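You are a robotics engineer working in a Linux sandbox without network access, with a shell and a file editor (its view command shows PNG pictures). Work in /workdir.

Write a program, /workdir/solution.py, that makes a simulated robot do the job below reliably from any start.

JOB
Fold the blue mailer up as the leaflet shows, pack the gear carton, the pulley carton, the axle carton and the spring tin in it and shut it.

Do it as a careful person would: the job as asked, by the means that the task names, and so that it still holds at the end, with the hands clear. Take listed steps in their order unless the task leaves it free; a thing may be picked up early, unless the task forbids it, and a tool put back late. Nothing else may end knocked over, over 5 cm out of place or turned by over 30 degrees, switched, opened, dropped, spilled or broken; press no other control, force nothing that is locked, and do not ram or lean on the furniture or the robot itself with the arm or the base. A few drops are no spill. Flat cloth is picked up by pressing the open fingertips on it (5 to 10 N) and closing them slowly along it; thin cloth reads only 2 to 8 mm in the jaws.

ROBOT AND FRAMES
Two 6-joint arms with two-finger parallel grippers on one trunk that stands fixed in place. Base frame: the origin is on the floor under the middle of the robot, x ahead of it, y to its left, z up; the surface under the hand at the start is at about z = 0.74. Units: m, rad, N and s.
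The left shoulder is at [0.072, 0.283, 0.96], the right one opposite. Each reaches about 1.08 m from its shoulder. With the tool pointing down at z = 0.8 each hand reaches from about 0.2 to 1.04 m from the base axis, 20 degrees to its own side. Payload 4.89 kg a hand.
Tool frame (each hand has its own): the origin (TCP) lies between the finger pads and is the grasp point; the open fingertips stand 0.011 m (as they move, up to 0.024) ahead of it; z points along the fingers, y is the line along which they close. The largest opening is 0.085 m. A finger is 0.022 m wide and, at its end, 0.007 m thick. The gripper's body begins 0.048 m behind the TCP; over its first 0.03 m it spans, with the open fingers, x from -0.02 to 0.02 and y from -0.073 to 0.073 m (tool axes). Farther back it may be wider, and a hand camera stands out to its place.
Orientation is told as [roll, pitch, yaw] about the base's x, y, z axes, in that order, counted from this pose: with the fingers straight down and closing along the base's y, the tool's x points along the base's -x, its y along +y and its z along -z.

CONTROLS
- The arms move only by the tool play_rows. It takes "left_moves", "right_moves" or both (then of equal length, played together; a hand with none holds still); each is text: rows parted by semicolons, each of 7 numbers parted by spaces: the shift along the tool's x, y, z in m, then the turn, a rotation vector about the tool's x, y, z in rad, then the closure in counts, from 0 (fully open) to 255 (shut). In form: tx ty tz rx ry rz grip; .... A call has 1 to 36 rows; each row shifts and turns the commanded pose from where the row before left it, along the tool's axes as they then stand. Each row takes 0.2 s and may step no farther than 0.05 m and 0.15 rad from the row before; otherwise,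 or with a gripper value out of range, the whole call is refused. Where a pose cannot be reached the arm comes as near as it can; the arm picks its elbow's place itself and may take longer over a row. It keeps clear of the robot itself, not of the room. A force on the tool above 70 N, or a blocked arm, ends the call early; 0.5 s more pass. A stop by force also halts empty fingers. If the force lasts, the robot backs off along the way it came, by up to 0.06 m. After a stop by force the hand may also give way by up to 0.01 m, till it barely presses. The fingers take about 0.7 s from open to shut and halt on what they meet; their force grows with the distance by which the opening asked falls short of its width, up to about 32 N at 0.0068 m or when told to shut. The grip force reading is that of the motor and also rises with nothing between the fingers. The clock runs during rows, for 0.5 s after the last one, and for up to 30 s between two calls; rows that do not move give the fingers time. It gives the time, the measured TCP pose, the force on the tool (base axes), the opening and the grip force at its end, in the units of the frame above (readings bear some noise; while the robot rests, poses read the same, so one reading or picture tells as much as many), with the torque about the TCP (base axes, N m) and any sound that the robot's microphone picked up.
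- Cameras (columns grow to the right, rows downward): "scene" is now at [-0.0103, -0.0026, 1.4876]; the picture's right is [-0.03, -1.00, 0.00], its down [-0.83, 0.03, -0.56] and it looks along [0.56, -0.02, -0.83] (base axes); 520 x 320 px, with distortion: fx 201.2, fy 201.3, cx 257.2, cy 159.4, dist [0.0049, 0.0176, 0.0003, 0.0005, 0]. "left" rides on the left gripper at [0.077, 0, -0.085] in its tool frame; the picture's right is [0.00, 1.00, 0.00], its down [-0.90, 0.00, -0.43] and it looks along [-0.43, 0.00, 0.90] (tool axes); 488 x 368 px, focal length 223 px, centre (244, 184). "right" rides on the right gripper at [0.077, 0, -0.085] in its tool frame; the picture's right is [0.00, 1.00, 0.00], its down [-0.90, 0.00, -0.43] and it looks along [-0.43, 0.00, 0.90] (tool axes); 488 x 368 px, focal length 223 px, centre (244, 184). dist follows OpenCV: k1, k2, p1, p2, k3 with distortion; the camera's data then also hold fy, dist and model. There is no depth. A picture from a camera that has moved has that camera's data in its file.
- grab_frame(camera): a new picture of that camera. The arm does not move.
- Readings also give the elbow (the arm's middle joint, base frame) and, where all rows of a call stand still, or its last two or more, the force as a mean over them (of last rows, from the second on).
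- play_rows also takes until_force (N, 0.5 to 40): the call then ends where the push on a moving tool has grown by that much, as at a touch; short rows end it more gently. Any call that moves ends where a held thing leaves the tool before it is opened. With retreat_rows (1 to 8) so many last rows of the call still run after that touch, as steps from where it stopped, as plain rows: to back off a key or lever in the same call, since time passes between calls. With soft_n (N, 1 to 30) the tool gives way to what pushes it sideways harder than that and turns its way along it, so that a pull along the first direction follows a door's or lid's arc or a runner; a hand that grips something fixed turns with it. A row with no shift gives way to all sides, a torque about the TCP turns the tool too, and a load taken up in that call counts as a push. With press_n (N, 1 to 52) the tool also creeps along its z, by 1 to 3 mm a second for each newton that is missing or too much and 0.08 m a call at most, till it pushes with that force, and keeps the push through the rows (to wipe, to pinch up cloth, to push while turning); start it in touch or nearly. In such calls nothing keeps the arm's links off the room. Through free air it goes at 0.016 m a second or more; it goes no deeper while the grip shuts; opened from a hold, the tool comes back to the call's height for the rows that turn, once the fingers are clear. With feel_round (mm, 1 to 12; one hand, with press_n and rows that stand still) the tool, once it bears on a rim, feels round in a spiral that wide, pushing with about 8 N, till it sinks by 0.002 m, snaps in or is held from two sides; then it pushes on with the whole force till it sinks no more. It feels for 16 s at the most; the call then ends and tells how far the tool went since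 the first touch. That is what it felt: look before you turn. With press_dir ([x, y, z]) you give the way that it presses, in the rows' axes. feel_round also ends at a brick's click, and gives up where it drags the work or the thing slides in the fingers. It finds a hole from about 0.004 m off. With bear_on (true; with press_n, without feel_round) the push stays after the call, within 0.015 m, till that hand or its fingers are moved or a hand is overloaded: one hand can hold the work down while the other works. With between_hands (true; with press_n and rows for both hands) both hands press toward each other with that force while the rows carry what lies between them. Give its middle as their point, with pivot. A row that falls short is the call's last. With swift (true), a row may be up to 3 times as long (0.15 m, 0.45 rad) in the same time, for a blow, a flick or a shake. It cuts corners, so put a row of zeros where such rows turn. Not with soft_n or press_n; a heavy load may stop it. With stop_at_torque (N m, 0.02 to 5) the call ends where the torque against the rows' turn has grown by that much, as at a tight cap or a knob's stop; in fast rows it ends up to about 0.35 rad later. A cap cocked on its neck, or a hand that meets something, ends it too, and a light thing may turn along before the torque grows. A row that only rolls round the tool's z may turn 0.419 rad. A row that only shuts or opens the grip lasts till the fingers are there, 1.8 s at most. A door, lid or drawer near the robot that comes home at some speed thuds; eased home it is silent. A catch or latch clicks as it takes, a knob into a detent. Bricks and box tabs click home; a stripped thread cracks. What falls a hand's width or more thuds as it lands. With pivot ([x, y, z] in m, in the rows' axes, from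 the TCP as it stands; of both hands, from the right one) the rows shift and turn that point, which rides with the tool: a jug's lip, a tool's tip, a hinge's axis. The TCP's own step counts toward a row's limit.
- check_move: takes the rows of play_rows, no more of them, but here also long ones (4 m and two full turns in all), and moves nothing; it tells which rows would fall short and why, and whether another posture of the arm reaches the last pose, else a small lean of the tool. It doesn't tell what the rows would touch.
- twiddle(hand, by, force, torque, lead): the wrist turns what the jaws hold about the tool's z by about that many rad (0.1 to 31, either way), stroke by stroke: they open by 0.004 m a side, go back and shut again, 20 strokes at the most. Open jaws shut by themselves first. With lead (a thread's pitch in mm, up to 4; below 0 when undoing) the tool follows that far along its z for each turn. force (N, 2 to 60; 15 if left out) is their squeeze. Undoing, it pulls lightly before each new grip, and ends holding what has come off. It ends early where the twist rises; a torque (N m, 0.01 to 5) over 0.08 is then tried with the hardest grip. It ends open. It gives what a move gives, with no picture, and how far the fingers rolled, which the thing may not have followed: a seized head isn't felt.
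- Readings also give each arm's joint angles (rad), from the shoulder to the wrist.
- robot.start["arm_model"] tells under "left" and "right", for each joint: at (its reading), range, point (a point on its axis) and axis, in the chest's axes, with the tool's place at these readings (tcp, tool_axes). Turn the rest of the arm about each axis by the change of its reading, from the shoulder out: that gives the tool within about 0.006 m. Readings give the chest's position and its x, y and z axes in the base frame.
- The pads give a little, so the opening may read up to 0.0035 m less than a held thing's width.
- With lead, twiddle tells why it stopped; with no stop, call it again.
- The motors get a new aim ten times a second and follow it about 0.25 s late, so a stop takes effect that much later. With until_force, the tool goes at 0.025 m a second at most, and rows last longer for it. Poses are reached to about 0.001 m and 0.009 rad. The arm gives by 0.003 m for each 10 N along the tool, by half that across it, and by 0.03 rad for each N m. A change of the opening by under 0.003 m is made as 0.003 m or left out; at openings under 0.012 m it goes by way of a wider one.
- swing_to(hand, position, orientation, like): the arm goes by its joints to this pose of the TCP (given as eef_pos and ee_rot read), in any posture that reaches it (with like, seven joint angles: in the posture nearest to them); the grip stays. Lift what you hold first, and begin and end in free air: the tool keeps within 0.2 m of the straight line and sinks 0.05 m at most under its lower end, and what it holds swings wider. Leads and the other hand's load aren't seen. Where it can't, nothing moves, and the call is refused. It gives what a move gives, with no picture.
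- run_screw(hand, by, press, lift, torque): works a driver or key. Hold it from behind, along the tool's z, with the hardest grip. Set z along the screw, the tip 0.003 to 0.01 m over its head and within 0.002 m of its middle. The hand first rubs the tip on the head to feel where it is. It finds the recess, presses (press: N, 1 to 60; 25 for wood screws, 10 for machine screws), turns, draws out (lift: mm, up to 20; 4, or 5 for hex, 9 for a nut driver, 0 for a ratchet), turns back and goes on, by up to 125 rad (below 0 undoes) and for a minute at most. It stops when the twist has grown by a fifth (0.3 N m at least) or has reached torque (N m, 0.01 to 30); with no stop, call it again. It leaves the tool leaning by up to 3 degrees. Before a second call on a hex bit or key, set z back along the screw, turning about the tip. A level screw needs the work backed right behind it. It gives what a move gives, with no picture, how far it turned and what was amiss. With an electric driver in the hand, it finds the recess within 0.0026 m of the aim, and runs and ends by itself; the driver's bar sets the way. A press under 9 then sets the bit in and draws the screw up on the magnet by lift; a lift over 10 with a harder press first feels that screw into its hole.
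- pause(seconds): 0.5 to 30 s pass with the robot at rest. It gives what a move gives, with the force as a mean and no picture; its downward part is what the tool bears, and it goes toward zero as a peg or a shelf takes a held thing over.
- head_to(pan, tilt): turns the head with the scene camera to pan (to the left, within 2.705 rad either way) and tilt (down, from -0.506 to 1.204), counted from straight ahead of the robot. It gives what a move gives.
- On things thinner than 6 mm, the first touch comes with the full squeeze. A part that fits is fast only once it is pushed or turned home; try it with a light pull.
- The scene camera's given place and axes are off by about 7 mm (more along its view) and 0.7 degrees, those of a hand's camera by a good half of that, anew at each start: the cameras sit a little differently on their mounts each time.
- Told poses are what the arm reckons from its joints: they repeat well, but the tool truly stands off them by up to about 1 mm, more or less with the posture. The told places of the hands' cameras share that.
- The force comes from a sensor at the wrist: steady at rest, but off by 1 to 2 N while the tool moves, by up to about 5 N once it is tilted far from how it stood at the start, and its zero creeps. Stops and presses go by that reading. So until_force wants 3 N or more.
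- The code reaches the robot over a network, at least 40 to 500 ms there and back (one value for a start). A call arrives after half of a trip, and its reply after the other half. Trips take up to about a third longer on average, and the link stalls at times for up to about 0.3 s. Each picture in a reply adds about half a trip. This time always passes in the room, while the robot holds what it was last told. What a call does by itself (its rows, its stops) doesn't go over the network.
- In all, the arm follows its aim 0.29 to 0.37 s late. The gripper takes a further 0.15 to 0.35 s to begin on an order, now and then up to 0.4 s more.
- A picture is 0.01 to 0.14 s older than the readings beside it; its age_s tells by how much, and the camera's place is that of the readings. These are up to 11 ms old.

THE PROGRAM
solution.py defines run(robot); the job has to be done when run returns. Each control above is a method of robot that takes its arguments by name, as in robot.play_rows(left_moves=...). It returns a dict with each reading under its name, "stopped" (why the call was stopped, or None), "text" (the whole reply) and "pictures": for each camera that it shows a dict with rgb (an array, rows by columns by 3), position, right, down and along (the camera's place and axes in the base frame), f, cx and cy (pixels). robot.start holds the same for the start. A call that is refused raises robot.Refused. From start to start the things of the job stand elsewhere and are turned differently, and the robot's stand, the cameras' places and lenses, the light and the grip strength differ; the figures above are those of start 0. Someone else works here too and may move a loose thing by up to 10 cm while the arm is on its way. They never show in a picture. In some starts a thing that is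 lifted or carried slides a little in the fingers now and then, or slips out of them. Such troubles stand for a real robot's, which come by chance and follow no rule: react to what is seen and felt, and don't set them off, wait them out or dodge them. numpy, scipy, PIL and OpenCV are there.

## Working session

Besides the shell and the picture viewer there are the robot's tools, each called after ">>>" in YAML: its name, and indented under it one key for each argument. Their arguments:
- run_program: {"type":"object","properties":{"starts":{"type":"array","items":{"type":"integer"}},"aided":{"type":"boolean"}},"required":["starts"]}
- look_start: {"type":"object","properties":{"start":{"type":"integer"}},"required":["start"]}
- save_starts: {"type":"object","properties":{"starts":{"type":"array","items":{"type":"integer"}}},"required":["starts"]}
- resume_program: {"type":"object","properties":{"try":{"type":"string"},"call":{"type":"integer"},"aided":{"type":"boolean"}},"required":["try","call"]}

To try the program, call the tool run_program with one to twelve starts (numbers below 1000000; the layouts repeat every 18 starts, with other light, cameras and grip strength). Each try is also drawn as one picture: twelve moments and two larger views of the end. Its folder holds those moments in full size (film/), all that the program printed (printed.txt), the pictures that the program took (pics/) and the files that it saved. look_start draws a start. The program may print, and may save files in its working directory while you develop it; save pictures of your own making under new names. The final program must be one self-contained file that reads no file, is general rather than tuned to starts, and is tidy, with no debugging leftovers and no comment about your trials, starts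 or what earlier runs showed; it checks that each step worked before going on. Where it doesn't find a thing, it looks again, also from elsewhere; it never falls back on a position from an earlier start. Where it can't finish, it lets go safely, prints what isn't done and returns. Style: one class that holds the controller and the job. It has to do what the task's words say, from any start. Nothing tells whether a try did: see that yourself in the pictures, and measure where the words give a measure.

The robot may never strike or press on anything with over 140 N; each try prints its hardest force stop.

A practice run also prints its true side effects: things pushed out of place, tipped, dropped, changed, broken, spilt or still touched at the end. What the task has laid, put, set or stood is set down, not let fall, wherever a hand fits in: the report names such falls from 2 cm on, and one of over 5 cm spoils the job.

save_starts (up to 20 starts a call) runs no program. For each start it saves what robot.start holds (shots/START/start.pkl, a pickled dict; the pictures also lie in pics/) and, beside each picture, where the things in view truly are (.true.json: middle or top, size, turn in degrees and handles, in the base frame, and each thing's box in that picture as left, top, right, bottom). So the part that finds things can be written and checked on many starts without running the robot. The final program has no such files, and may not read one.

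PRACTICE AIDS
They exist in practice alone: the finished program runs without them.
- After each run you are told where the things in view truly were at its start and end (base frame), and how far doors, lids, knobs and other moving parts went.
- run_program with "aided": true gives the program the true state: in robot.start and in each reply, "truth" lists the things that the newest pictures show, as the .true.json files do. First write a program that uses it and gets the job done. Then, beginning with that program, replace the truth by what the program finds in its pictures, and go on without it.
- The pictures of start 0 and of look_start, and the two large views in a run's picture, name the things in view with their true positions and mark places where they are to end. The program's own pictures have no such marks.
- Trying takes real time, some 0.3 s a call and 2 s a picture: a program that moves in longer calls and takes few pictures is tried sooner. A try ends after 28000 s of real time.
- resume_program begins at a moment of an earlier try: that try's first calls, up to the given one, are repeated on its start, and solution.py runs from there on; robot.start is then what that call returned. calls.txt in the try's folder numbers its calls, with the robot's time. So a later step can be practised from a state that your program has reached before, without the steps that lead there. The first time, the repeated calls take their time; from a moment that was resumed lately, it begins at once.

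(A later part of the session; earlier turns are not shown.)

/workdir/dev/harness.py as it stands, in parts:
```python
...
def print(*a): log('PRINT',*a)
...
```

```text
truly, parts that move: blue mailer right lid wing turns from 90 (shut) to 0 (open) degrees: 0 at the start, -0.6 to 155.5 on the way, 92.5 at the end; blue mailer right back ear turns from 90 (shut) to 0 (open) degrees: 0 at the start, -14.9 to 150.4 on the way, 89.5 at the end; blue mailer lid turns from 90 (shut) to 0 (open) degrees: -0 at the start, -55.4 to 91.5 on the way, 91.5 at the end; door lever turns from 0 (shut) to 40 (open) degrees: -0 at the start, -0 to -0 on the way, -0 at the end; blue mailer right outer wall turns from 90 (shut) to 0 (open) degrees: 0 at the start, 0 to 90.4 on the way, 89.6 at the end; blue mailer back wall turns from 90 (shut) to 0 (open) degrees: -0 at the start, -1.6 to 149.7 on the way, 90.7 at the end; blue mailer right wall top turns from 90 (shut) to 0 (open) degrees: 0 at the start, 0 to 99.6 on the way, 93.3 at the end; blue mailer right inner wall turns from 90 (shut) to 0 (open) degrees: 0 at the start, 0 to 110 on the way, 86 at the end

start 159: the program ran to its end; ended at 1136 s after 645 calls; force stops 0; side effects: none; picture: runs/059_start159/film.png
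truly, at the start (base frame, m): blue mailer middle [0.399, -0.192, 0.741], turned -119.0 degrees; gear carton middle [0.332, 0.199, 0.749], turned -160.0 degrees; blue mailer inside top [0.402, -0.194, 0.743], turned -119.0 degrees; pulley carton middle [0.576, 0.093, 0.749], turned -114.0 degrees; axle carton middle [0.434, 0.115, 0.748], turned -23.0 degrees; spring tin middle [0.255, 0.09, 0.749], turned -114.0 degrees; leaflet middle [0.796, -0.182, 0.873], turned -89.0 degrees; door lever middle [0.922, 0.412, 1.021], turned to -0.0 degrees (shut 0.0, open 40.0); blue mailer tuck flap middle [0.637, -0.324, 0.741], turned to -0.0 degrees (shut 90.0, open 0.0); blue mailer lid middle [0.56, -0.281, 0.741], turned to -0.0 degrees (shut 90.0, open 0.0); blue mailer left lid wing middle [0.619, -0.176, 0.741], turned to 0.0 degrees (shut 90.0, open 0.0); blue mailer right lid wing middle [0.503, -0.387, 0.741], turned to 0.0 degrees (shut 90.0, open 0.0); blue mailer back wall middle [0.48, -0.237, 0.741], turned to -0.0 degrees (shut 90.0, open 0.0); blue mailer left back ear middle [0.543, -0.121, 0.741], turned to 0.0 degrees (shut 90.0, open 0.0); blue mailer right back ear middle [0.415, -0.352, 0.741], turned to 0.0 degrees (shut 90.0, open 0.0); blue mailer left inner wall middle [0.5, -0.009, 0.741], turned to 0.0 degrees (shut 90.0, open 0.0)
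truly, at the end (base frame, m): blue mailer left wall top middle [0.441, -0.047, 0.804], turned to 92.5 degrees (shut 90.0, open 0.0); blue mailer right wall top middle [0.457, -0.257, 0.804], turned to 93.6 degrees (shut 90.0, open 0.0); blue mailer left lid wing middle [0.443, -0.056, 0.779], turned to 92.4 degrees (shut 90.0, open 0.0); blue mailer left outer wall middle [0.441, -0.044, 0.773], turned to 89.6 degrees (shut 90.0, open 0.0); blue mailer right lid wing middle [0.457, -0.248, 0.779], turned to 92.3 degrees (shut 90.0, open 0.0); blue mailer right outer wall middle [0.457, -0.26, 0.773], turned to 89.6 degrees (shut 90.0, open 0.0); blue mailer left inner wall middle [0.442, -0.051, 0.773], turned to 86.9 degrees (shut 90.0, open 0.0); blue mailer right inner wall middle [0.456, -0.253, 0.773], turned to 85.7 degrees (shut 90.0, open 0.0); blue mailer lid middle [0.45, -0.152, 0.802], turned to 91.5 degrees (shut 90.0, open 0.0); blue mailer front wall middle [0.387, -0.156, 0.773], turned to 89.4 degrees (shut 90.0, open 0.0); steel yoke ring middle [0.4, -0.525, 0.756], turned 90.0 degrees; blue mailer back wall middle [0.51, -0.147, 0.773], turned to 90.7 degrees (shut 90.0, open 0.0); red magnet middle [0.295, -0.514, 0.759], turned -90.0 degrees; blue magnet middle [0.295, -0.589, 0.759], turned -90.0 degrees; brown bearing bridge middle [0.52, -0.565, 0.744], turned -90.0 degrees; motor foot middle [0.4, -0.69, 0.786], turned -90.0 degrees
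truly, parts that move: door lever turns from 0 (shut) to 40 (open) degrees: -0 at the start, -0 to -0 on the way, -0 at the end; blue mailer tuck flap turns from 90 (shut) to 0 (open) degrees: -0 at the start, -0 to 98.8 on the way, 88.1 at the end; blue mailer lid turns from 90 (shut) to 0 (open) degrees: -0 at the start, -54.6 to 91.5 on the way, 91.5 at the end; blue mailer left lid wing turns from 90 (shut) to 0 (open) degrees: 0 at the start, -0.6 to 155.2 on the way, 92.4 at the end; blue mailer right lid wing turns from 90 (shut) to 0 (open) degrees: 0 at the start, 0 to 155.2 on the way, 92.3 at the end; blue mailer back wall turns from 90 (shut) to 0 (open) degrees: -0 at the start, -1.6 to 152 on the way, 90.7 at the end; blue mailer left back ear turns from 90 (shut) to 0 (open) degrees: 0 at the start, -43.2 to 149.8 on the way, 89.6 at the end; blue mailer right back ear turns from 90 (shut) to 0 (open) degrees: 0 at the start, -18.5 to 151.2 on the way, 89.5 at the end

start 160: the program ran to its end; ended at 1175 s after 649 calls; force stops 0; side effects: none; picture: runs/059_start160/film.png
truly, at the start (base frame, m): blue mailer middle [0.605, -0.155, 0.741], turned -49.0 degrees; gear carton middle [0.35, -0.013, 0.749], turned -25.0 degrees; blue mailer inside top [0.608, -0.152, 0.743], turned -49.0 degrees; pulley carton middle [0.559, 0.129, 0.749], turned 110.0 degrees; axle carton middle [0.434, 0.101, 0.748], turned -19.0 degrees; spring tin middle [0.587, 0.222, 0.749], turned -103.0 degrees; blue mailer right front ear middle [0.624, -0.315, 0.741], turned to -0.0 degrees (shut 90.0, open 0.0); blue mailer right wall top middle [0.721, -0.286, 0.741], turned to 0.0 degrees (shut 90.0, open 0.0); blue mailer right outer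 wall middle [0.698, -0.26, 0.741], turned to 0.0 degrees (shut 90.0, open 0.0); blue mailer right inner wall middle [0.743, -0.312, 0.741], turned to 0.0 degrees (shut 90.0, open 0.0); blue mailer front wall middle [0.536, -0.216, 0.741], turned to 0.0 degrees (shut 90.0, open 0.0); door lever middle [0.609, 0.625, 1.021], turned to -0.0 degrees (shut 0.0, open 40.0); blue mailer right back ear middle [0.762, -0.194, 0.741], turned to 0.0 degrees (shut 90.0, open 0.0); blue mailer left lid wing middle [0.665, 0.058, 0.741], turned to 0.0 degrees (shut 90.0, open 0.0); red magnet middle [0.82, -0.473, 0.759], turned -45.0 degrees; blue mailer back wall middle [0.675, -0.094, 0.741], turned to -0.0 degrees (shut 90.0, open 0.0)
truly, at the end (base frame, m): blue mailer left wall top middle [0.518, -0.078, 0.804], turned to 91.5 degrees (shut 90.0, open 0.0); blue mailer right wall top middle [0.64, -0.249, 0.804], turned to 93.2 degrees (shut 90.0, open 0.0); blue mailer left lid wing middle [0.524, -0.085, 0.779], turned to 92.3 degrees (shut 90.0, open 0.0); blue mailer left outer wall middle [0.516, -0.075, 0.773], turned to 89.6 degrees (shut 90.0, open 0.0); blue mailer right lid wing middle [0.635, -0.241, 0.779], turned to 92.9 degrees (shut 90.0, open 0.0); blue mailer right outer wall middle [0.642, -0.252, 0.773], turned to 89.6 degrees (shut 90.0, open 0.0); blue mailer left inner wall middle [0.52, -0.081, 0.773], turned to 87.8 degrees (shut 90.0, open 0.0); blue mailer right inner wall middle [0.638, -0.246, 0.773], turned to 86.2 degrees (shut 90.0, open 0.0); blue mailer lid middle [0.58, -0.163, 0.802], turned to 91.5 degrees (shut 90.0, open 0.0); blue mailer front wall middle [0.529, -0.199, 0.773], turned to 89.6 degrees (shut 90.0, open 0.0); blue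 mailer back wall middle [0.629, -0.128, 0.773], turned to 90.7 degrees (shut 90.0, open 0.0); red magnet middle [0.82, -0.473, 0.759], turned -45.0 degrees; steel yoke ring middle [0.902, -0.407, 0.756], turned 135.0 degrees; brown bearing bridge middle [1.015, -0.35, 0.744], turned -45.0 degrees
truly, parts that move: blue mailer right front ear turns from 90 (shut) to 0 (open) degrees: -0 at the start, -53.5 to 150.9 on the way, 89.5 at the end; blue mailer right wall top turns from 90 (shut) to 0 (open) degrees: 0 at the start, 0 to 99.2 on the way, 93.2 at the end; blue mailer right outer wall turns from 90 (shut) to 0 (open) degrees: 0 at the start, 0 to 90.4 on the way, 89.6 at the end; blue mailer right inner wall turns from 90 (shut) to 0 (open) degrees: 0 at the start, 0 to 110.9 on the way, 86.2 at the end; blue mailer front wall turns from 90 (shut) to 0 (open) degrees: 0 at the start, 0 to 155.1 on the way, 89.6 at the end; door lever turns from 0 (shut) to 40 (open) degrees: -0 at the start, -0 to -0 on the way, -0 at the end; blue mailer right back ear turns from 90 (shut) to 0 (open) degrees: 0 at the start, -36.9 to 150.7 on the way, 89.5 at the end; blue mailer left lid wing turns from 90 (shut) to 0 (open) degrees: 0 at the start, -0.8 to 155.3 on the way, 92.3 at the end

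start 161: the program ran to its end; ended at 1357 s after 739 calls; force stops 0; side effects: none; picture: runs/059_start161/film.png
truly, at the start (base frame, m): blue mailer middle [0.641, -0.185, 0.741], turned -50.0 degrees; gear carton middle [0.388, -0.051, 0.749], turned 14.0 degrees; blue mailer inside top [0.644, -0.183, 0.743], turned -50.0 degrees; pulley carton middle [0.378, 0.073, 0.749], turned 45.0 degrees; axle carton middle [0.432, 0.202, 0.748], turned -108.0 degrees; spring tin middle [0.466, 0.112, 0.749], turned -35.0 degrees; blue mailer front wall middle [0.57, -0.245, 0.741], turned to 0.0 degrees (shut 90.0, open 0.0); blue mailer left front ear middle [0.486, -0.142, 0.741], turned to -0.0 degrees (shut 90.0, open 0.0); blue mailer right front ear middle [0.655, -0.346, 0.741], turned to -0.0 degrees (shut 90.0, open 0.0); blue mailer left outer wall middle [0.552, -0.078, 0.741], turned to 0.0 degrees (shut 90.0, open 0.0); blue mailer right outer wall middle [0.731, -0.293, 0.741], turned to 0.0 degrees (shut 90.0, open 0.0); leaflet middle [0.831, 0.212, 0.873], turned -41.0 degrees; blue mailer left wall top middle [0.53, -0.051, 0.741], turned to 0.0 degrees (shut 90.0, open 0.0); blue mailer back wall middle [0.713, -0.126, 0.741], turned to -0.0 degrees (shut 90.0, open 0.0); blue mailer right wall top middle [0.753, -0.32, 0.741], turned to 0.0 degrees (shut 90.0, open 0.0); blue mailer left inner wall middle [0.508, -0.025, 0.741], turned to 0.0 degrees (shut 90.0, open 0.0)
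truly, at the end (base frame, m): blue mailer left wall top middle [0.519, -0.097, 0.804], turned to 92.3 degrees (shut 90.0, open 0.0); blue mailer right wall top middle [0.677, -0.236, 0.804], turned to 93.3 degrees (shut 90.0, open 0.0); blue mailer left lid wing middle [0.526, -0.103, 0.779], turned to 93.1 degrees (shut 90.0, open 0.0); blue mailer left outer wall middle [0.516, -0.095, 0.773], turned to 89.6 degrees (shut 90.0, open 0.0); blue mailer right lid wing middle [0.671, -0.229, 0.779], turned to 92.2 degrees (shut 90.0, open 0.0); blue mailer right outer wall middle [0.68, -0.238, 0.773], turned to 89.6 degrees (shut 90.0, open 0.0); blue mailer left inner wall middle [0.522, -0.1, 0.773], turned to 87.1 degrees (shut 90.0, open 0.0); blue mailer right inner wall middle [0.674, -0.234, 0.773], turned to 86.0 degrees (shut 90.0, open 0.0); blue mailer lid middle [0.599, -0.166, 0.802], turned to 91.5 degrees (shut 90.0, open 0.0); red magnet middle [0.784, -0.438, 0.759], turned -45.0 degrees; blue mailer front wall middle [0.557, -0.213, 0.773], turned to 89.5 degrees (shut 90.0, open 0.0); steel yoke ring middle [0.866, -0.371, 0.756], turned 135.0 degrees; blue mailer back wall middle [0.638, -0.121, 0.773], turned to 90.7 degrees (shut 90.0, open 0.0); blue magnet middle [0.837, -0.491, 0.759], turned -45.0 degrees; brown bearing bridge middle [0.979, -0.315, 0.744], turned -45.0 degrees; motor foot middle [0.983, -0.488, 0.786], turned -45.0 degrees
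truly, parts that move: blue mailer front wall turns from 90 (shut) to 0 (open) degrees: 0 at the start, 0 to 153.9 on the way, 89.5 at the end; blue mailer left front ear turns from 90 (shut) to 0 (open) degrees: -0 at the start, -49.3 to 152.5 on the way, 89.5 at the end; blue mailer right front ear turns from 90 (shut) to 0 (open) degrees: -0 at the start, -49.3 to 153.3 on the way, 89.5 at the end; blue mailer left outer wall turns from 90 (shut) to 0 (open) degrees: 0 at the start, -2.9 to 90.4 on the way, 89.6 at the end; blue mailer right outer wall turns from 90 (shut) to 0 (open) degrees: 0 at the start, 0 to 90.2 on the way, 89.6 at the end; blue mailer left wall top turns from 90 (shut) to 0 (open) degrees: 0 at the start, -1.6 to 99 on the way, 92.3 at the end; blue mailer back wall turns from 90 (shut) to 0 (open) degrees: -0 at the start, -1.7 to 151.5 on the way, 90.7 at the end; blue mailer right wall top turns from 90 (shut) to 0 (open) degrees: 0 at the start, 0 to 99 on the way, 93.3 at the end

start 162: the program ran to its end; ended at 1108 s after 623 calls; force stops 0; side effects: none; picture: runs/059_start162/film.png
truly, at the start (base frame, m): blue mailer middle [0.59, -0.084, 0.741], turned -81.0 degrees; gear carton middle [0.363, 0.074, 0.749], turned 155.0 degrees; blue mailer inside top [0.594, -0.083, 0.743], turned -81.0 degrees; pulley carton middle [0.485, 0.201, 0.749], turned -52.0 degrees; axle carton middle [0.432, 0.139, 0.748], turned -80.0 degrees; spring tin middle [0.498, 0.297, 0.749], turned -98.0 degrees; blue mailer back wall middle [0.682, -0.068, 0.741], turned to -0.0 degrees (shut 90.0, open 0.0); blue mailer right back ear middle [0.702, -0.199, 0.741], turned to 0.0 degrees (shut 90.0, open 0.0);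 blue mailer right outer wall middle [0.613, -0.222, 0.741], turned to 0.0 degrees (shut 90.0, open 0.0); blue mailer left inner wall middle [0.556, 0.123, 0.741], turned to 0.0 degrees (shut 90.0, open 0.0); blue mailer right wall top middle [0.619, -0.256, 0.741], turned to 0.0 degrees (shut 90.0, open 0.0); blue mailer lid middle [0.772, -0.053, 0.741], turned to -0.0 degrees (shut 90.0, open 0.0); blue mailer front wall middle [0.499, -0.099, 0.741], turned to 0.0 degrees (shut 90.0, open 0.0); blue mailer right lid wing middle [0.793, -0.172, 0.741], turned to 0.0 degrees (shut 90.0, open 0.0); blue mailer right front ear middle [0.521, -0.229, 0.741], turned to -0.0 degrees (shut 90.0, open 0.0); blue mailer right inner wall middle [0.625, -0.29, 0.741], turned to 0.0 degrees (shut 90.0, open 0.0)
truly, at the end (base frame, m): blue mailer right wall top middle [0.685, -0.201, 0.804], turned to 93.5 degrees (shut 90.0, open 0.0); blue mailer left wall top middle [0.521, -0.069, 0.804], turned to 92.5 degrees (shut 90.0, open 0.0); blue mailer right outer wall middle [0.688, -0.203, 0.773], turned to 89.6 degrees (shut 90.0, open 0.0); blue mailer right lid wing middle [0.678, -0.194, 0.779], turned to 93.3 degrees (shut 90.0, open 0.0); blue mailer left lid wing middle [0.528, -0.074, 0.779], turned to 91.6 degrees (shut 90.0, open 0.0); blue mailer left outer wall middle [0.518, -0.067, 0.773], turned to 89.6 degrees (shut 90.0, open 0.0); blue mailer right inner wall middle [0.682, -0.198, 0.773], turned to 85.9 degrees (shut 90.0, open 0.0); blue mailer left inner wall middle [0.524, -0.072, 0.773], turned to 86.9 degrees (shut 90.0, open 0.0); red magnet middle [0.784, -0.367, 0.759], turned -45.0 degrees; blue mailer lid middle [0.603, -0.134, 0.802], turned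 to 91.5 degrees (shut 90.0, open 0.0); blue mailer front wall middle [0.564, -0.183, 0.773], turned to 89.7 degrees (shut 90.0, open 0.0); steel yoke ring middle [0.866, -0.301, 0.756], turned 135.0 degrees; blue magnet middle [0.837, -0.42, 0.759], turned -45.0 degrees; blue mailer back wall middle [0.641, -0.087, 0.773], turned to 90.7 degrees (shut 90.0, open 0.0); brown bearing bridge middle [0.979, -0.244, 0.744], turned -45.0 degrees; motor foot middle [0.983, -0.417, 0.786], turned -45.0 degrees
truly, parts that move: blue mailer back wall turns from 90 (shut) to 0 (open) degrees: -0 at the start, -1.6 to 150.7 on the way, 90.7 at the end; blue mailer right back ear turns from 90 (shut) to 0 (open) degrees: 0 at the start, -16.9 to 151.2 on the way, 89.5 at the end; blue mailer right outer wall turns from 90 (shut) to 0 (open) degrees: 0 at the start, 0 to 90.3 on the way, 89.6 at the end; blue mailer left inner wall turns from 90 (shut) to 0 (open) degrees: 0 at the start, 0 to 109 on the way, 86.9 at the end; blue mailer right wall top turns from 90 (shut) to 0 (open) degrees: 0 at the start, -0.2 to 99.1 on the way, 93.5 at the end; blue mailer lid turns from 90 (shut) to 0 (open) degrees: -0 at the start, -55.9 to 91.5 on the way, 91.5 at the end; blue mailer front wall turns from 90 (shut) to 0 (open) degrees: 0 at the start, 0 to 153.2 on the way, 89.7 at the end; blue mailer right lid wing turns from 90 (shut) to 0 (open) degrees: 0 at the start, -1.1 to 156.9 on the way, 93.3 at the end

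start 163: the program ran to its end; ended at 1566 s after 789 calls; force stops 1, the hardest at 70 N; side effects: none; picture: runs/059_start163/film.png
truly, at the start (base frame, m): blue mailer middle [0.38, -0.502, 0.741], turned -98.0 degrees; gear carton middle [0.277, -0.084, 0.749], turned 109.0 degrees; blue mailer inside top [0.384, -0.502, 0.743], turned -98.0 degrees; pulley carton middle [0.277, -0.207, 0.749], turned 121.0 degrees; axle carton middle [0.541, -0.156, 0.748], turned -71.0 degrees; spring tin middle [0.377, -0.227, 0.749], turned -103.0 degrees; blue mailer right back ear middle [0.453, -0.645, 0.741], turned to 0.0 degrees (shut 90.0, open 0.0); blue mailer right outer wall middle [0.361, -0.64, 0.741], turned to 0.0 degrees (shut 90.0, open 0.0); steel yoke ring middle [0.4, -0.775, 0.756], turned 90.0 degrees; blue mailer right wall top middle [0.357, -0.675, 0.741], turned to 0.0 degrees (shut 90.0, open 0.0); blue mailer right inner wall middle [0.352, -0.709, 0.741], turned to 0.0 degrees (shut 90.0, open 0.0); blue mailer right lid wing middle [0.548, -0.645, 0.741], turned to 0.0 degrees (shut 90.0, open 0.0); blue mailer back wall middle [0.472, -0.514, 0.741], turned to -0.0 degrees (shut 90.0, open 0.0); blue mailer left inner wall middle [0.407, -0.294, 0.741], turned to 0.0 degrees (shut 90.0, open 0.0); red magnet middle [0.295, -0.764, 0.759], turned -90.0 degrees; blue mailer right front ear middle [0.271, -0.621, 0.741], turned to -0.0 degrees (shut 90.0, open 0.0)
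truly, at the end (base frame, m): blue mailer left wall top middle [0.446, -0.044, 0.804], turned to 92.3 degrees (shut 90.0, open 0.0); blue mailer right wall top middle [0.445, -0.254, 0.804], turned to 93.3 degrees (shut 90.0, open 0.0); blue mailer right lid wing middle [0.445, -0.246, 0.779], turned to 91.3 degrees (shut 90.0, open 0.0); blue mailer left outer wall middle [0.446, -0.041, 0.773], turned to 89.6 degrees (shut 90.0, open 0.0); blue mailer left lid wing middle [0.447, -0.054, 0.779], turned to 93.5 degrees (shut 90.0, open 0.0); blue mailer right outer wall middle [0.444, -0.258, 0.773], turned to 89.6 degrees (shut 90.0, open 0.0); blue mailer left inner wall middle [0.446, -0.048, 0.773], turned to 87.0 degrees (shut 90.0, open 0.0); blue mailer right inner wall middle [0.445, -0.251, 0.773], turned to 86.1 degrees (shut 90.0, open 0.0); blue mailer lid middle [0.446, -0.149, 0.802], turned to 91.5 degrees (shut 90.0, open 0.0); blue mailer front wall middle [0.384, -0.149, 0.773], turned to 89.5 degrees (shut 90.0, open 0.0); blue mailer back wall middle [0.506, -0.15, 0.773], turned to 90.7 degrees (shut 90.0, open 0.0); leaflet middle [0.793, -0.401, 0.873], turned -88.0 degrees
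truly, parts that move: blue mailer right back ear turns from 90 (shut) to 0 (open) degrees: 0 at the start, -17.1 to 151.7 on the way, 89.5 at the end; blue mailer right outer wall turns from 90 (shut) to 0 (open) degrees: 0 at the start, 0 to 90.4 on the way, 89.6 at the end; blue mailer right wall top turns from 90 (shut) to 0 (open) degrees: 0 at the start, -0.1 to 99.3 on the way, 93.3 at the end; blue mailer right inner wall turns from 90 (shut) to 0 (open) degrees: 0 at the start, -0.1 to 108.2 on the way, 86.1 at the end; blue mailer right lid wing turns from 90 (shut) to 0 (open) degrees: 0 at the start, -0.5 to 155.3 on the way, 91.3 at the end; blue mailer back wall turns from 90 (shut) to 0 (open) degrees: -0 at the start, -1.7 to 150.8 on the way, 90.7 at the end; blue mailer left inner wall turns from 90 (shut) to 0 (open) degrees: 0 at the start, 0 to 110.1 on the way, 87 at the end; blue mailer right front ear turns from 90 (shut) to 0 (open) degrees: -0 at the start, -55.4 to 152.1 on the way, 89.5 at the end

start 164: the program ran to its end; ended at 1136 s after 589 calls; force stops 0; side effects: none; picture: runs/059_start164/film.png
truly, at the start (base frame, m): blue mailer middle [0.393, -0.17, 0.741], turned -87.0 degrees; gear carton middle [0.542, 0.069, 0.749], turned 152.0 degrees; blue mailer inside top [0.397, -0.17, 0.743], turned -87.0 degrees; pulley carton middle [0.713, 0.126, 0.749], turned -66.0 degrees; axle carton middle [0.697, 0.02, 0.748], turned 145.0 degrees; spring tin middle [0.618, 0.179, 0.749], turned -125.0 degrees; blue mailer right lid wing middle [0.584, -0.281, 0.741], turned to 0.0 degrees (shut 90.0, open 0.0); blue mailer right back ear middle [0.491, -0.298, 0.741], turned to 0.0 degrees (shut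 90.0, open 0.0); blue mailer lid middle [0.577, -0.16, 0.741], turned to -0.0 degrees (shut 90.0, open 0.0); blue mailer back wall middle [0.486, -0.165, 0.741], turned to -0.0 degrees (shut 90.0, open 0.0); blue mailer right outer wall middle [0.4, -0.31, 0.741], turned to 0.0 degrees (shut 90.0, open 0.0); blue mailer right wall top middle [0.402, -0.345, 0.741], turned to 0.0 degrees (shut 90.0, open 0.0); blue mailer tuck flap middle [0.665, -0.156, 0.741], turned to -0.0 degrees (shut 90.0, open 0.0); blue mailer right inner wall middle [0.404, -0.379, 0.741], turned to 0.0 degrees (shut 90.0, open 0.0); blue mailer left lid wing middle [0.571, -0.04, 0.741], turned to 0.0 degrees (shut 90.0, open 0.0); blue mailer right front ear middle [0.308, -0.308, 0.741], turned to -0.0 degrees (shut 90.0, open 0.0)
truly, at the end (base frame, m): blue mailer left wall top middle [0.447, -0.054, 0.804], turned to 92.8 degrees (shut 90.0, open 0.0); blue mailer right wall top middle [0.461, -0.264, 0.804], turned to 93.4 degrees (shut 90.0, open 0.0); blue mailer left lid wing middle [0.448, -0.063, 0.779], turned to 92.8 degrees (shut 90.0, open 0.0); blue mailer left outer wall middle [0.447, -0.05, 0.773], turned to 89.6 degrees (shut 90.0, open 0.0); blue mailer right lid wing middle [0.461, -0.255, 0.779], turned to 91.9 degrees (shut 90.0, open 0.0); blue mailer right outer wall middle [0.461, -0.267, 0.773], turned to 89.6 degrees (shut 90.0, open 0.0); blue mailer left inner wall middle [0.447, -0.058, 0.773], turned to 86.6 degrees (shut 90.0, open 0.0); blue mailer right inner wall middle [0.461, -0.26, 0.773], turned to 85.9 degrees (shut 90.0, open 0.0); blue mailer lid middle [0.455, -0.159, 0.802], turned to 91.5 degrees (shut 90.0, open 0.0); blue mailer front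 wall middle [0.392, -0.163, 0.773], turned to 89.4 degrees (shut 90.0, open 0.0); red magnet middle [0.395, -0.514, 0.759], turned -90.0 degrees; blue mailer back wall middle [0.515, -0.155, 0.773], turned to 90.7 degrees (shut 90.0, open 0.0); steel yoke ring middle [0.5, -0.525, 0.756], turned 90.0 degrees; blue magnet middle [0.395, -0.589, 0.759], turned -90.0 degrees; brown bearing bridge middle [0.62, -0.565, 0.744], turned -90.0 degrees; motor foot middle [0.5, -0.69, 0.786], turned -90.0 degrees
truly, parts that move: blue mailer right lid wing turns from 90 (shut) to 0 (open) degrees: 0 at the start, -0.2 to 154.6 on the way, 91.9 at the end; blue mailer right back ear turns from 90 (shut) to 0 (open) degrees: 0 at the start, -18.1 to 149.2 on the way, 89.5 at the end; blue mailer lid turns from 90 (shut) to 0 (open) degrees: -0 at the start, -54.6 to 91.5 on the way, 91.5 at the end; blue mailer back wall turns from 90 (shut) to 0 (open) degrees: -0 at the start, -1.7 to 151.6 on the way, 90.7 at the end; blue mailer right outer wall turns from 90 (shut) to 0 (open) degrees: 0 at the start, 0 to 90 on the way, 89.6 at the end; blue mailer right wall top turns from 90 (shut) to 0 (open) degrees: 0 at the start, 0 to 98.7 on the way, 93.4 at the end; blue mailer tuck flap turns from 90 (shut) to 0 (open) degrees: -0 at the start, -0 to 98.4 on the way, 88.1 at the end; blue mailer right inner wall turns from 90 (shut) to 0 (open) degrees: 0 at the start, -0.1 to 108.7 on the way, 85.9 at the end

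start 165: the program ran to its end; ended at 1252 s after 660 calls; force stops 0; side effects: none; picture: runs/059_start165/film.png
truly, at the start (base frame, m): blue mailer middle [0.668, -0.099, 0.741], turned 22.0 degrees; gear carton middle [0.365, -0.037, 0.749], turned -176.0 degrees; blue mailer inside top [0.666, -0.096, 0.743], turned 22.0 degrees; pulley carton middle [0.336, 0.098, 0.749], turned 85.0 degrees; axle carton middle [0.393, 0.141, 0.748], turned -47.0 degrees; spring tin middle [0.476, 0.205, 0.749], turned -178.0 degrees; blue mailer left front ear middle [0.58, -0.234, 0.741], turned to -0.0 degrees (shut 90.0, open 0.0); blue mailer front wall middle [0.703, -0.185, 0.741], turned to 0.0 degrees (shut 90.0, open 0.0); blue mailer left outer wall middle [0.538, -0.152, 0.741], turned to 0.0 degrees (shut 90.0, open 0.0); blue mailer left wall top middle [0.506, -0.165, 0.741], turned to 0.0 degrees (shut 90.0, open 0.0); blue mailer left inner wall middle [0.474, -0.178, 0.741], turned to 0.0 degrees (shut 90.0, open 0.0); blue mailer left back ear middle [0.51, -0.065, 0.741], turned to 0.0 degrees (shut 90.0, open 0.0); blue mailer back wall middle [0.632, -0.013, 0.741], turned to -0.0 degrees (shut 90.0, open 0.0); blue mailer right front ear middle [0.825, -0.134, 0.741], turned to -0.0 degrees (shut 90.0, open 0.0); blue mailer tuck flap middle [0.564, 0.153, 0.741], turned to -0.0 degrees (shut 90.0, open 0.0); blue mailer right outer wall middle [0.797, -0.046, 0.741], turned to 0.0 degrees (shut 90.0, open 0.0)
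truly, at the end (base frame, m): blue mailer right wall top middle [0.641, -0.222, 0.804], turned to 93.4 degrees (shut 90.0, open 0.0); blue mailer left wall top middle [0.528, -0.045, 0.804], turned to 92.3 degrees (shut 90.0, open 0.0); blue mailer right lid wing middle [0.637, -0.214, 0.779], turned to 92.7 degrees (shut 90.0, open 0.0); blue mailer right outer wall middle [0.643, -0.225, 0.773], turned to 89.6 degrees (shut 90.0, open 0.0); blue mailer left lid wing middle [0.534, -0.052, 0.779], turned to 92.6 degrees (shut 90.0, open 0.0); blue mailer left outer wall middle [0.526, -0.042, 0.773], turned to 89.6 degrees (shut 90.0, open 0.0); blue mailer right inner wall middle [0.639, -0.219, 0.773], turned to 86.0 degrees (shut 90.0, open 0.0); blue mailer left inner wall middle [0.53, -0.048, 0.773], turned to 87.1 degrees (shut 90.0, open 0.0); blue mailer lid middle [0.585, -0.133, 0.802], turned to 91.5 degrees (shut 90.0, open 0.0); blue mailer front wall middle [0.533, -0.167, 0.773], turned to 89.5 degrees (shut 90.0, open 0.0); blue mailer back wall middle [0.636, -0.101, 0.773], turned to 90.7 degrees (shut 90.0, open 0.0); steel yoke ring middle [0.866, -0.371, 0.756], turned 135.0 degrees; brown bearing bridge middle [0.979, -0.315, 0.744], turned -45.0 degrees; motor foot middle [0.983, -0.488, 0.786], turned -45.0 degrees
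truly, parts that move: blue mailer left front ear turns from 90 (shut) to 0 (open) degrees: -0 at the start, -49.6 to 150.2 on the way, 89.5 at the end; blue mailer front wall turns from 90 (shut) to 0 (open) degrees: 0 at the start, 0 to 154 on the way, 89.5 at the end; blue mailer left outer wall turns from 90 (shut) to 0 (open) degrees: 0 at the start, -3.3 to 90.4 on the way, 89.6 at the end; blue mailer left wall top turns from 90 (shut) to 0 (open) degrees: 0 at the start, -1.5 to 99.2 on the way, 92.3 at the end; blue mailer left inner wall turns from 90 (shut) to 0 (open) degrees: 0 at the start, 0 to 110.2 on the way, 87.1 at the end; blue mailer left back ear turns from 90 (shut) to 0 (open) degrees: 0 at the start, -36 to 150.9 on the way, 89.6 at the end; blue mailer back wall turns from 90 (shut) to 0 (open) degrees: -0 at the start, -1.7 to 150.1 on the way, 90.7 at the end; blue mailer right front ear turns from 90 (shut) to 0 (open) degrees: -0 at the start, -49.6 to 150 on the way, 89.5 at the end

start 166: the program ran to its end; ended at 1002 s after 564 calls; force stops 0; side effects: none; picture: runs/059_start166/film.png
truly, at the start (base frame, m): blue mailer middle [0.383, -0.186, 0.741], turned -63.0 degrees; gear carton middle [0.322, 0.159, 0.749], turned -94.0 degrees; blue mailer inside top [0.387, -0.184, 0.743], turned -63.0 degrees; pulley carton middle [0.609, 0.124, 0.749], turned -175.0 degrees; axle carton middle [0.485, 0.128, 0.748], turned 151.0 degrees; spring tin middle [0.258, 0.064, 0.749], turned -174.0 degrees; leaflet middle [0.799, -0.14, 0.873], turned -91.0 degrees; blue mailer right lid wing middle [0.603, -0.209, 0.741], turned to 0.0 degrees (shut 90.0, open 0.0); blue mailer right back ear middle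 [0.525, -0.262, 0.741], turned to 0.0 degrees (shut 90.0, open 0.0); blue mailer left lid wing middle [0.494, 0.006, 0.741], turned to 0.0 degrees (shut 90.0, open 0.0); blue mailer lid middle [0.547, -0.102, 0.741], turned to -0.0 degrees (shut 90.0, open 0.0); blue mailer tuck flap middle [0.626, -0.062, 0.741], turned to -0.0 degrees (shut 90.0, open 0.0); blue mailer back wall middle [0.466, -0.143, 0.741], turned to -0.0 degrees (shut 90.0, open 0.0); blue mailer right wall top middle [0.463, -0.341, 0.741], turned to 0.0 degrees (shut 90.0, open 0.0); blue mailer left back ear middle [0.405, -0.026, 0.741], turned to 0.0 degrees (shut 90.0, open 0.0); blue mailer right outer wall middle [0.447, -0.31, 0.741], turned to 0.0 degrees (shut 90.0, open 0.0)
truly, at the end (base frame, m): blue mailer left wall top middle [0.442, -0.046, 0.804], turned to 92.1 degrees (shut 90.0, open 0.0); blue mailer right wall top middle [0.453, -0.256, 0.804], turned to 93.6 degrees (shut 90.0, open 0.0); blue mailer left lid wing middle [0.443, -0.056, 0.779], turned to 92.9 degrees (shut 90.0, open 0.0); blue mailer left outer wall middle [0.442, -0.043, 0.773], turned to 89.6 degrees (shut 90.0, open 0.0); blue mailer left inner wall middle [0.442, -0.05, 0.773], turned to 87.3 degrees (shut 90.0, open 0.0); blue mailer right lid wing middle [0.453, -0.247, 0.779], turned to 92.5 degrees (shut 90.0, open 0.0); blue mailer right outer wall middle [0.453, -0.26, 0.773], turned to 89.6 degrees (shut 90.0, open 0.0); blue mailer right inner wall middle [0.453, -0.253, 0.773], turned to 85.8 degrees (shut 90.0, open 0.0); blue mailer lid middle [0.449, -0.151, 0.802], turned to 91.5 degrees (shut 90.0, open 0.0); blue mailer front wall middle [0.386, -0.155, 0.773], turned to 89.3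 degrees (shut 90.0, open 0.0); steel yoke ring middle [0.4, -0.525, 0.756], turned 90.0 degrees; blue mailer back wall middle [0.509, -0.148, 0.773], turned to 90.7 degrees (shut 90.0, open 0.0); red magnet middle [0.295, -0.514, 0.759], turned -90.0 degrees; blue magnet middle [0.295, -0.589, 0.759], turned -90.0 degrees; brown bearing bridge middle [0.52, -0.565, 0.744], turned -90.0 degrees; motor foot middle [0.4, -0.69, 0.786], turned -90.0 degrees
truly, parts that move: blue mailer right lid wing turns from 90 (shut) to 0 (open) degrees: 0 at the start, -0.4 to 155.5 on the way, 92.5 at the end; blue mailer right back ear turns from 90 (shut) to 0 (open) degrees: 0 at the start, -17.3 to 149.6 on the way, 89.5 at the end; blue mailer left lid wing turns from 90 (shut) to 0 (open) degrees: 0 at the start, -0.7 to 156.1 on the way, 92.9 at the end; blue mailer lid turns from 90 (shut) to 0 (open) degrees: -0 at the start, -55.5 to 91.5 on the way, 91.5 at the end; blue mailer tuck flap turns from 90 (shut) to 0 (open) degrees: -0 at the start, -0 to 99.3 on the way, 88.1 at the end; blue mailer back wall turns from 90 (shut) to 0 (open) degrees: -0 at the start, -1.6 to 151.2 on the way, 90.7 at the end; blue mailer right wall top turns from 90 (shut) to 0 (open) degrees: 0 at the start, -0.1 to 99.3 on the way, 93.6 at the end; blue mailer left back ear turns from 90 (shut) to 0 (open) degrees: 0 at the start, -40.1 to 149.8 on the way, 89.6 at the end

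start 167: the program ran to its end; ended at 1582 s after 839 calls; force stops 0; side effects: none; picture: runs/059_start167/film.png
truly, at the start (base frame, m): blue mailer middle [0.713, -0.103, 0.741], turned -53.0 degrees; gear carton middle [0.57, 0.165, 0.749], turned 113.0 degrees; blue mailer inside top [0.716, -0.1, 0.743], turned -53.0 degrees; pulley carton middle [0.464, 0.001, 0.749], turned 100.0 degrees; axle carton middle [0.633, 0.22, 0.748], turned 148.0 degrees; spring tin middle [0.525, 0.096, 0.749], turned -137.0 degrees; blue mailer front wall middle [0.639, -0.158, 0.741], turned to 0.0 degrees (shut 90.0, open 0.0); door lever middle [0.715, 0.66, 1.021], turned to -0.0 degrees (shut 0.0, open 40.0); blue mailer right front ear middle [0.719, -0.263, 0.741], turned to -0.0 degrees (shut 90.0, open 0.0); blue mailer left front ear middle [0.56, -0.052, 0.741], turned to -0.0 degrees (shut 90.0, open 0.0); blue mailer right outer wall middle [0.797, -0.214, 0.741], turned to 0.0 degrees (shut 90.0, open 0.0); blue mailer right wall top middle [0.818, -0.242, 0.741], turned to 0.0 degrees (shut 90.0, open 0.0); blue mailer left outer wall middle [0.628, 0.009, 0.741], turned to 0.0 degrees (shut 90.0, open 0.0); blue mailer right inner wall middle [0.839, -0.269, 0.741], turned to 0.0 degrees (shut 90.0, open 0.0); blue mailer left wall top middle [0.607, 0.037, 0.741], turned to 0.0 degrees (shut 90.0, open 0.0); blue mailer back wall middle [0.787, -0.046, 0.741], turned to -0.0 degrees (shut 90.0, open 0.0)
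truly, at the end (base frame, m): blue mailer left wall top middle [0.579, 0.118, 0.804], turned to 93.4 degrees (shut 90.0, open 0.0); blue mailer right wall top middle [0.513, -0.081, 0.804], turned to 92.4 degrees (shut 90.0, open 0.0); blue mailer left lid wing middle [0.577, 0.109, 0.779], turned to 92.4 degrees (shut 90.0, open 0.0); blue mailer left outer wall middle [0.58, 0.121, 0.773], turned to 89.6 degrees (shut 90.0, open 0.0); blue mailer right outer wall middle [0.512, -0.084, 0.773], turned to 89.6 degrees (shut 90.0, open 0.0); blue mailer right lid wing middle [0.516, -0.073, 0.779], turned to 93.3 degrees (shut 90.0, open 0.0); blue mailer left inner wall middle [0.578, 0.115, 0.773], turned to 86.0 degrees (shut 90.0, open 0.0); blue mailer right inner wall middle [0.514, -0.078, 0.773], turned to 87.0 degrees (shut 90.0, open 0.0); blue mailer lid middle [0.547, 0.018, 0.802], turned to 91.5 degrees (shut 90.0, open 0.0); blue mailer front wall middle [0.487, 0.038, 0.773], turned to 89.8 degrees (shut 90.0, open 0.0); blue mailer back wall middle [0.604, -0.001, 0.773], turned to 90.7 degrees (shut 90.0, open 0.0)
truly, parts that move: blue mailer front wall turns from 90 (shut) to 0 (open) degrees: 0 at the start, 0 to 153.6 on the way, 89.8 at the end; door lever turns from 0 (shut) to 40 (open) degrees: -0 at the start, -0 to -0 on the way, -0 at the end; blue mailer right front ear turns from 90 (shut) to 0 (open) degrees: -0 at the start, -48.3 to 147.8 on the way, 89.5 at the end; blue mailer left front ear turns from 90 (shut) to 0 (open) degrees: -0 at the start, -48.3 to 150 on the way, 89.5 at the end; blue mailer right outer wall turns from 90 (shut) to 0 (open) degrees: 0 at the start, 0 to 90.4 on the way, 89.6 at the end; blue mailer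 right wall top turns from 90 (shut) to 0 (open) degrees: 0 at the start, 0 to 98.9 on the way, 92.4 at the end; blue mailer left outer wall turns from 90 (shut) to 0 (open) degrees: 0 at the start, -1.8 to 90.3 on the way, 89.6 at the end; blue mailer right inner wall turns from 90 (shut) to 0 (open) degrees: 0 at the start, -0.1 to 109.6 on the way, 87 at the end
```

```bash
cd /workdir; for d in runs/059_*; do echo $d; grep -E "^(PRINT|CRASH|END)" $d/log.txt | grep -v "is folded" | sed -E "s/\{'front.*\} \{/{/" | cut -c1-160; grep PAUSE $d/log.txt | python3 -c "
import sys,numpy as np
L=[np.array(l.replace('|','').split()[1:],float).reshape(2,3) for l in sys.stdin]
print('   ',len(L),[np.round(b[:,0]-a[:,0],1).tolist() for a,b in zip(L[::2],L[1::2])])"; done
```

```text
runs/059_start156
PRINT Mishap in rolling the right wall: the edge of the right side slipped off the fingertip.
END sim 1259 {'g': '-52 26 12', 'p': '-54 -24 12', 'a': '42 36 11', 's': '25 -13 12'}
    4 [[2.6, 0.4], [-0.2, -0.5]]
runs/059_start157
PRINT Mishap in rolling the left wall: the edge of the left side slipped off the fingertip.
END sim 1269 {'g': '-52 24 13', 'p': '-55 -25 13', 'a': '42 35 12', 's': '25 -13 13'}
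    6 [[0.6, 0.7], [2.3, 0.3], [0.6, -1.5]]
runs/059_start158
PRINT Mishap in rolling the left wall: the edge of the left side slipped off the fingertip.
PRINT Mishap in rolling the right wall: the edge of the right side slipped off the fingertip.
END sim 1124 {'g': '-51 25 12', 'p': '-55 -23 12', 'a': '41 36 11', 's': '24 -12 12'}
    8 [[0.6, -2.2], [2.5, 0.6], [-0.2, -0.3], [0.9, -2.9]]
runs/059_start159
PRINT Mishap in rolling the left wall: the edge of the left side slipped off the fingertip.
END sim 1135 {'g': '-51 26 12', 'p': '-54 -24 12', 'a': '44 36 11', 's': '27 -14 12'}
    6 [[0.8, 0.8], [2.6, -1.2], [0.5, -3.7]]
runs/059_start160
PRINT Mishap in raising the front wall: the fold did not stay.
PRINT Mishap in rolling the right wall: the edge of the right side slipped off the fingertip.
PRINT Mishap in packing the axle carton: the axle carton slipped out of the jaws.
END sim 1174 {'g': '-51 29 12', 'p': '-55 -23 12', 'a': '43 35 11', 's': '24 -13 12'}
    6 [[2.9, -1.0], [-0.4, -0.6], [1.1, -3.0]]
runs/059_start161
PRINT Mishap in rolling the left wall: the edge of the left side slipped off the fingertip.
PRINT Mishap in rolling the left wall: the edge of the left side slipped off the fingertip.
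PRINT Mishap in packing the pulley carton: the pulley carton slipped out of the jaws.
END sim 1356 {'g': '-48 31 12', 'p': '-55 -21 12', 'a': '41 35 11', 's': '26 -16 12'}
    8 [[0.6, -0.4], [-0.2, 0.1], [1.8, -0.3], [0.3, -2.4]]
runs/059_start162
PRINT Mishap in packing the spring tin: the jaws did not close on the spring tin.
END sim 1108 {'g': '-51 30 12', 'p': '-58 -21 12', 'a': '39 33 11', 's': '24 -10 12'}
    4 [[3.9, -0.1], [1.2, -3.6]]
runs/059_start163
PRINT Mishap in raising the front wall: the hands did not get through: stopped in row 23 (right hand): the force on the tool passed its limit at 70 N (the readi
PRINT Mishap in packing the pulley carton: the right hand did not get through: out of reach.
END sim 1566 {'g': '-51 28 12', 'p': '-55 -25 12', 'a': '42 36 11', 's': '26 -14 12'}
    4 [[3.0, 0.1], [0.4, -3.1]]
runs/059_start164
END sim 1135 {'g': '-52 23 13', 'p': '-56 -24 13', 'a': '39 37 12', 's': '23 -15 13'}
    4 [[3.0, -1.3], [0.6, -2.8]]
runs/059_start165
PRINT Mishap in lifting the back wall: the jaws did not close on the gear carton.
PRINT Mishap in folding the left wing: the fold did not stay.
END sim 1251 {'g': '-52 27 12', 'p': '-56 -23 12', 'a': '40 36 11', 's': '24 -14 12'}
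    4 [[3.4, 0.0], [0.5, -3.5]]
runs/059_start166
END sim 1002 {'g': '-52 34 12', 'p': '-53 -25 12', 'a': '42 36 11', 's': '25 -14 12'}
    4 [[2.7, -2.5], [-1.0, -3.2]]
runs/059_start167
PRINT Mishap in rolling the right wall: the edge of the right side slipped off the fingertip.
END sim 1581 {'g': '-51 26 11', 'p': '-54 -24 11', 'a': '38 36 10', 's': '26 -14 11'}
    6 [[1.1, -3.2], [-0.2, -0.7], [-0.0, -2.7]]
```

```bash
cd /workdir; for d in runs/059_*; do echo $d; grep -A14 "slipped off the fingertip" $d/log.txt | grep -E "^TRK" | sed -E 's/.*(lbe=[^ ]* )//; s/lfe=[^ ]*//; s/r[fb]e=[^ ]*//g' | cut -c1-160; done; echo; grep -B22 -A3 -m1 "slipped off the fingertip" runs/059_start156/log.txt | cut -c1-150
```

```text
runs/059_start156
low=90 lr=93 liw=87   rr=13 riw=3  
runs/059_start157
lr=13 liw=4    
runs/059_start158
lr=13 liw=2   rw=-0(-4)  
low=90 lr=93 liw=87   rr=13 riw=2 rw=-0(-3)  
runs/059_start159
lr=14(-2) liw=3    
runs/059_start160
low=90 lr=92 liw=87   rr=13 riw=2  
runs/059_start161
lr=7(+2)    
lr=10(+2) liw=4    
runs/059_start162
runs/059_start163
runs/059_start164
runs/059_start165
runs/059_start166
runs/059_start167
low=90 lr=94(-2) liw=86   rr=13 riw=1  

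#293 perch R 170.5 -69.2 199.4 e 0.5 0.8 -0.7 F -2 0 2 w85 o 0 -1 -1 
TRK #296 0.1s sh0.57 @ 585 -187 -67 err 0.7 0.6 -0.6 front=90? back=87? lid=-3? lfe=90(+2) lbe=90 low=90 lr=93 liw=87 rfe=89(+4) rbe=89(+2)  
PLAN right side 0 585 -187 -67 -> 585 -187 -67 0.0s
#297 perch L -171.0 -70.4 200.2 e -1.0 -0.5 0.2 F -0 -1 -2 w85 o -2 0 1 
#298 perch R 170.2 -69.2 199.4 e 0.2 0.8 -0.7 F -2 -0 2 w85 o -0 -0 -2 
TRK #301 0.1s sh0.57 @ 585 -188 -67 err 0.9 0.1 -0.6 front=89? back=87? lid=-3? lfe=91? lbe=89? low=90 lr=93 liw=87 rfe=89(+4) rbe=89(+2)  
#302 pinch_wall L -74.8 -62.0 129.5 e 0.2 0.1 -0.5 F -2 -0 -1 w36 o -2 0 2 
#303 pinch_wall L -44.4 -63.3 38.4 e 0.6 -1.3 0.3 F -1 -0 -0 w36 o -2 -0 2 
#304 pinch_wall L -44.1 -63.2 38.0 e 0.8 -1.1 -0.0 F -1 -1 -2 w3 o -2 0 2 
#305 bear_down L -43.9 -63.0 37.0 e 0.9 -1.0 -1.0 F -6 -3 29 w3 o -1 -0 2 
TRK #308 0.1s sh0.58 @ 583 -189 -67 err -0.3 -0.0 -0.0 front=90 back=88 lid=-4 lfe=91? lbe=89? low=90 lr=93 liw=87 rfe=89(+4) rbe=89(+2)  
#309 roll_side R 261.0 -0.5 129.8 e 0.6 -0.4 -0.2 F -1 -0 1 w0 o -4 -2 30 
#310 land R 250.8 -0.2 24.9 e 0.3 -0.2 -0.1 F -1 0 -0 w0 o -4 -2 29 
#311 touch_down R 250.7 -0.6 -0.6 e 0.2 -0.6 5.4 F 0 1 2 w0 o -3 -1 28 
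#312 feel_edge R 245.9 -0.5 -0.5 e 0.4 -0.5 0.6 F -1 -0 2 w0 o -4 -1 28 
#313 feel_edge R 245.4 -0.6 -0.5 e 1.7 -0.6 0.6 F 2 1 2 w0 o -3 -2 28 
#314 feel_edge R 244.9 -0.7 -0.5 e 2.9 -0.7 0.6 F 5 -0 2 w0 o -4 -2 29 
#315 feel_edge R 244.5 -0.6 -0.4 e 3.1 -0.6 0.7 F 8 1 2 w0 o -4 -2 28 
#316 crease_side R 218.9 -1.0 58.7 e 1.6 -0.9 1.0 F 3 -0 2 w0 o -4 -1 28 
PAUSE -2.77 -2.95 28.60 | -0.30 -0.20 0.60
#319 crease_side R 252.3 -0.4 22.3 e -0.1 -0.4 0.3 F -1 0 1 w0 o -2 -3 29 
PAUSE -3.00 -2.97 30.00 | -0.79 0.44 0.50
PRINT Mishap in rolling the right wall: the edge of the right side slipped off the fingertip.
#321 set_jaws R 252.5 -0.3 22.2 e 0.3 0.5 0.5 F -1 0 1 w13 o -2 -3 30 
#322 retreat R 252.0 -0.9 91.3 e -0.2 -0.2 -0.4 F -0 1 0 w13 o -2 -2 28 
#323 retreat R 251.8 -0.7 200.5 e -0.3 -0.0 0.1 F -1 0 0 w13 o -2 -2 28 
```

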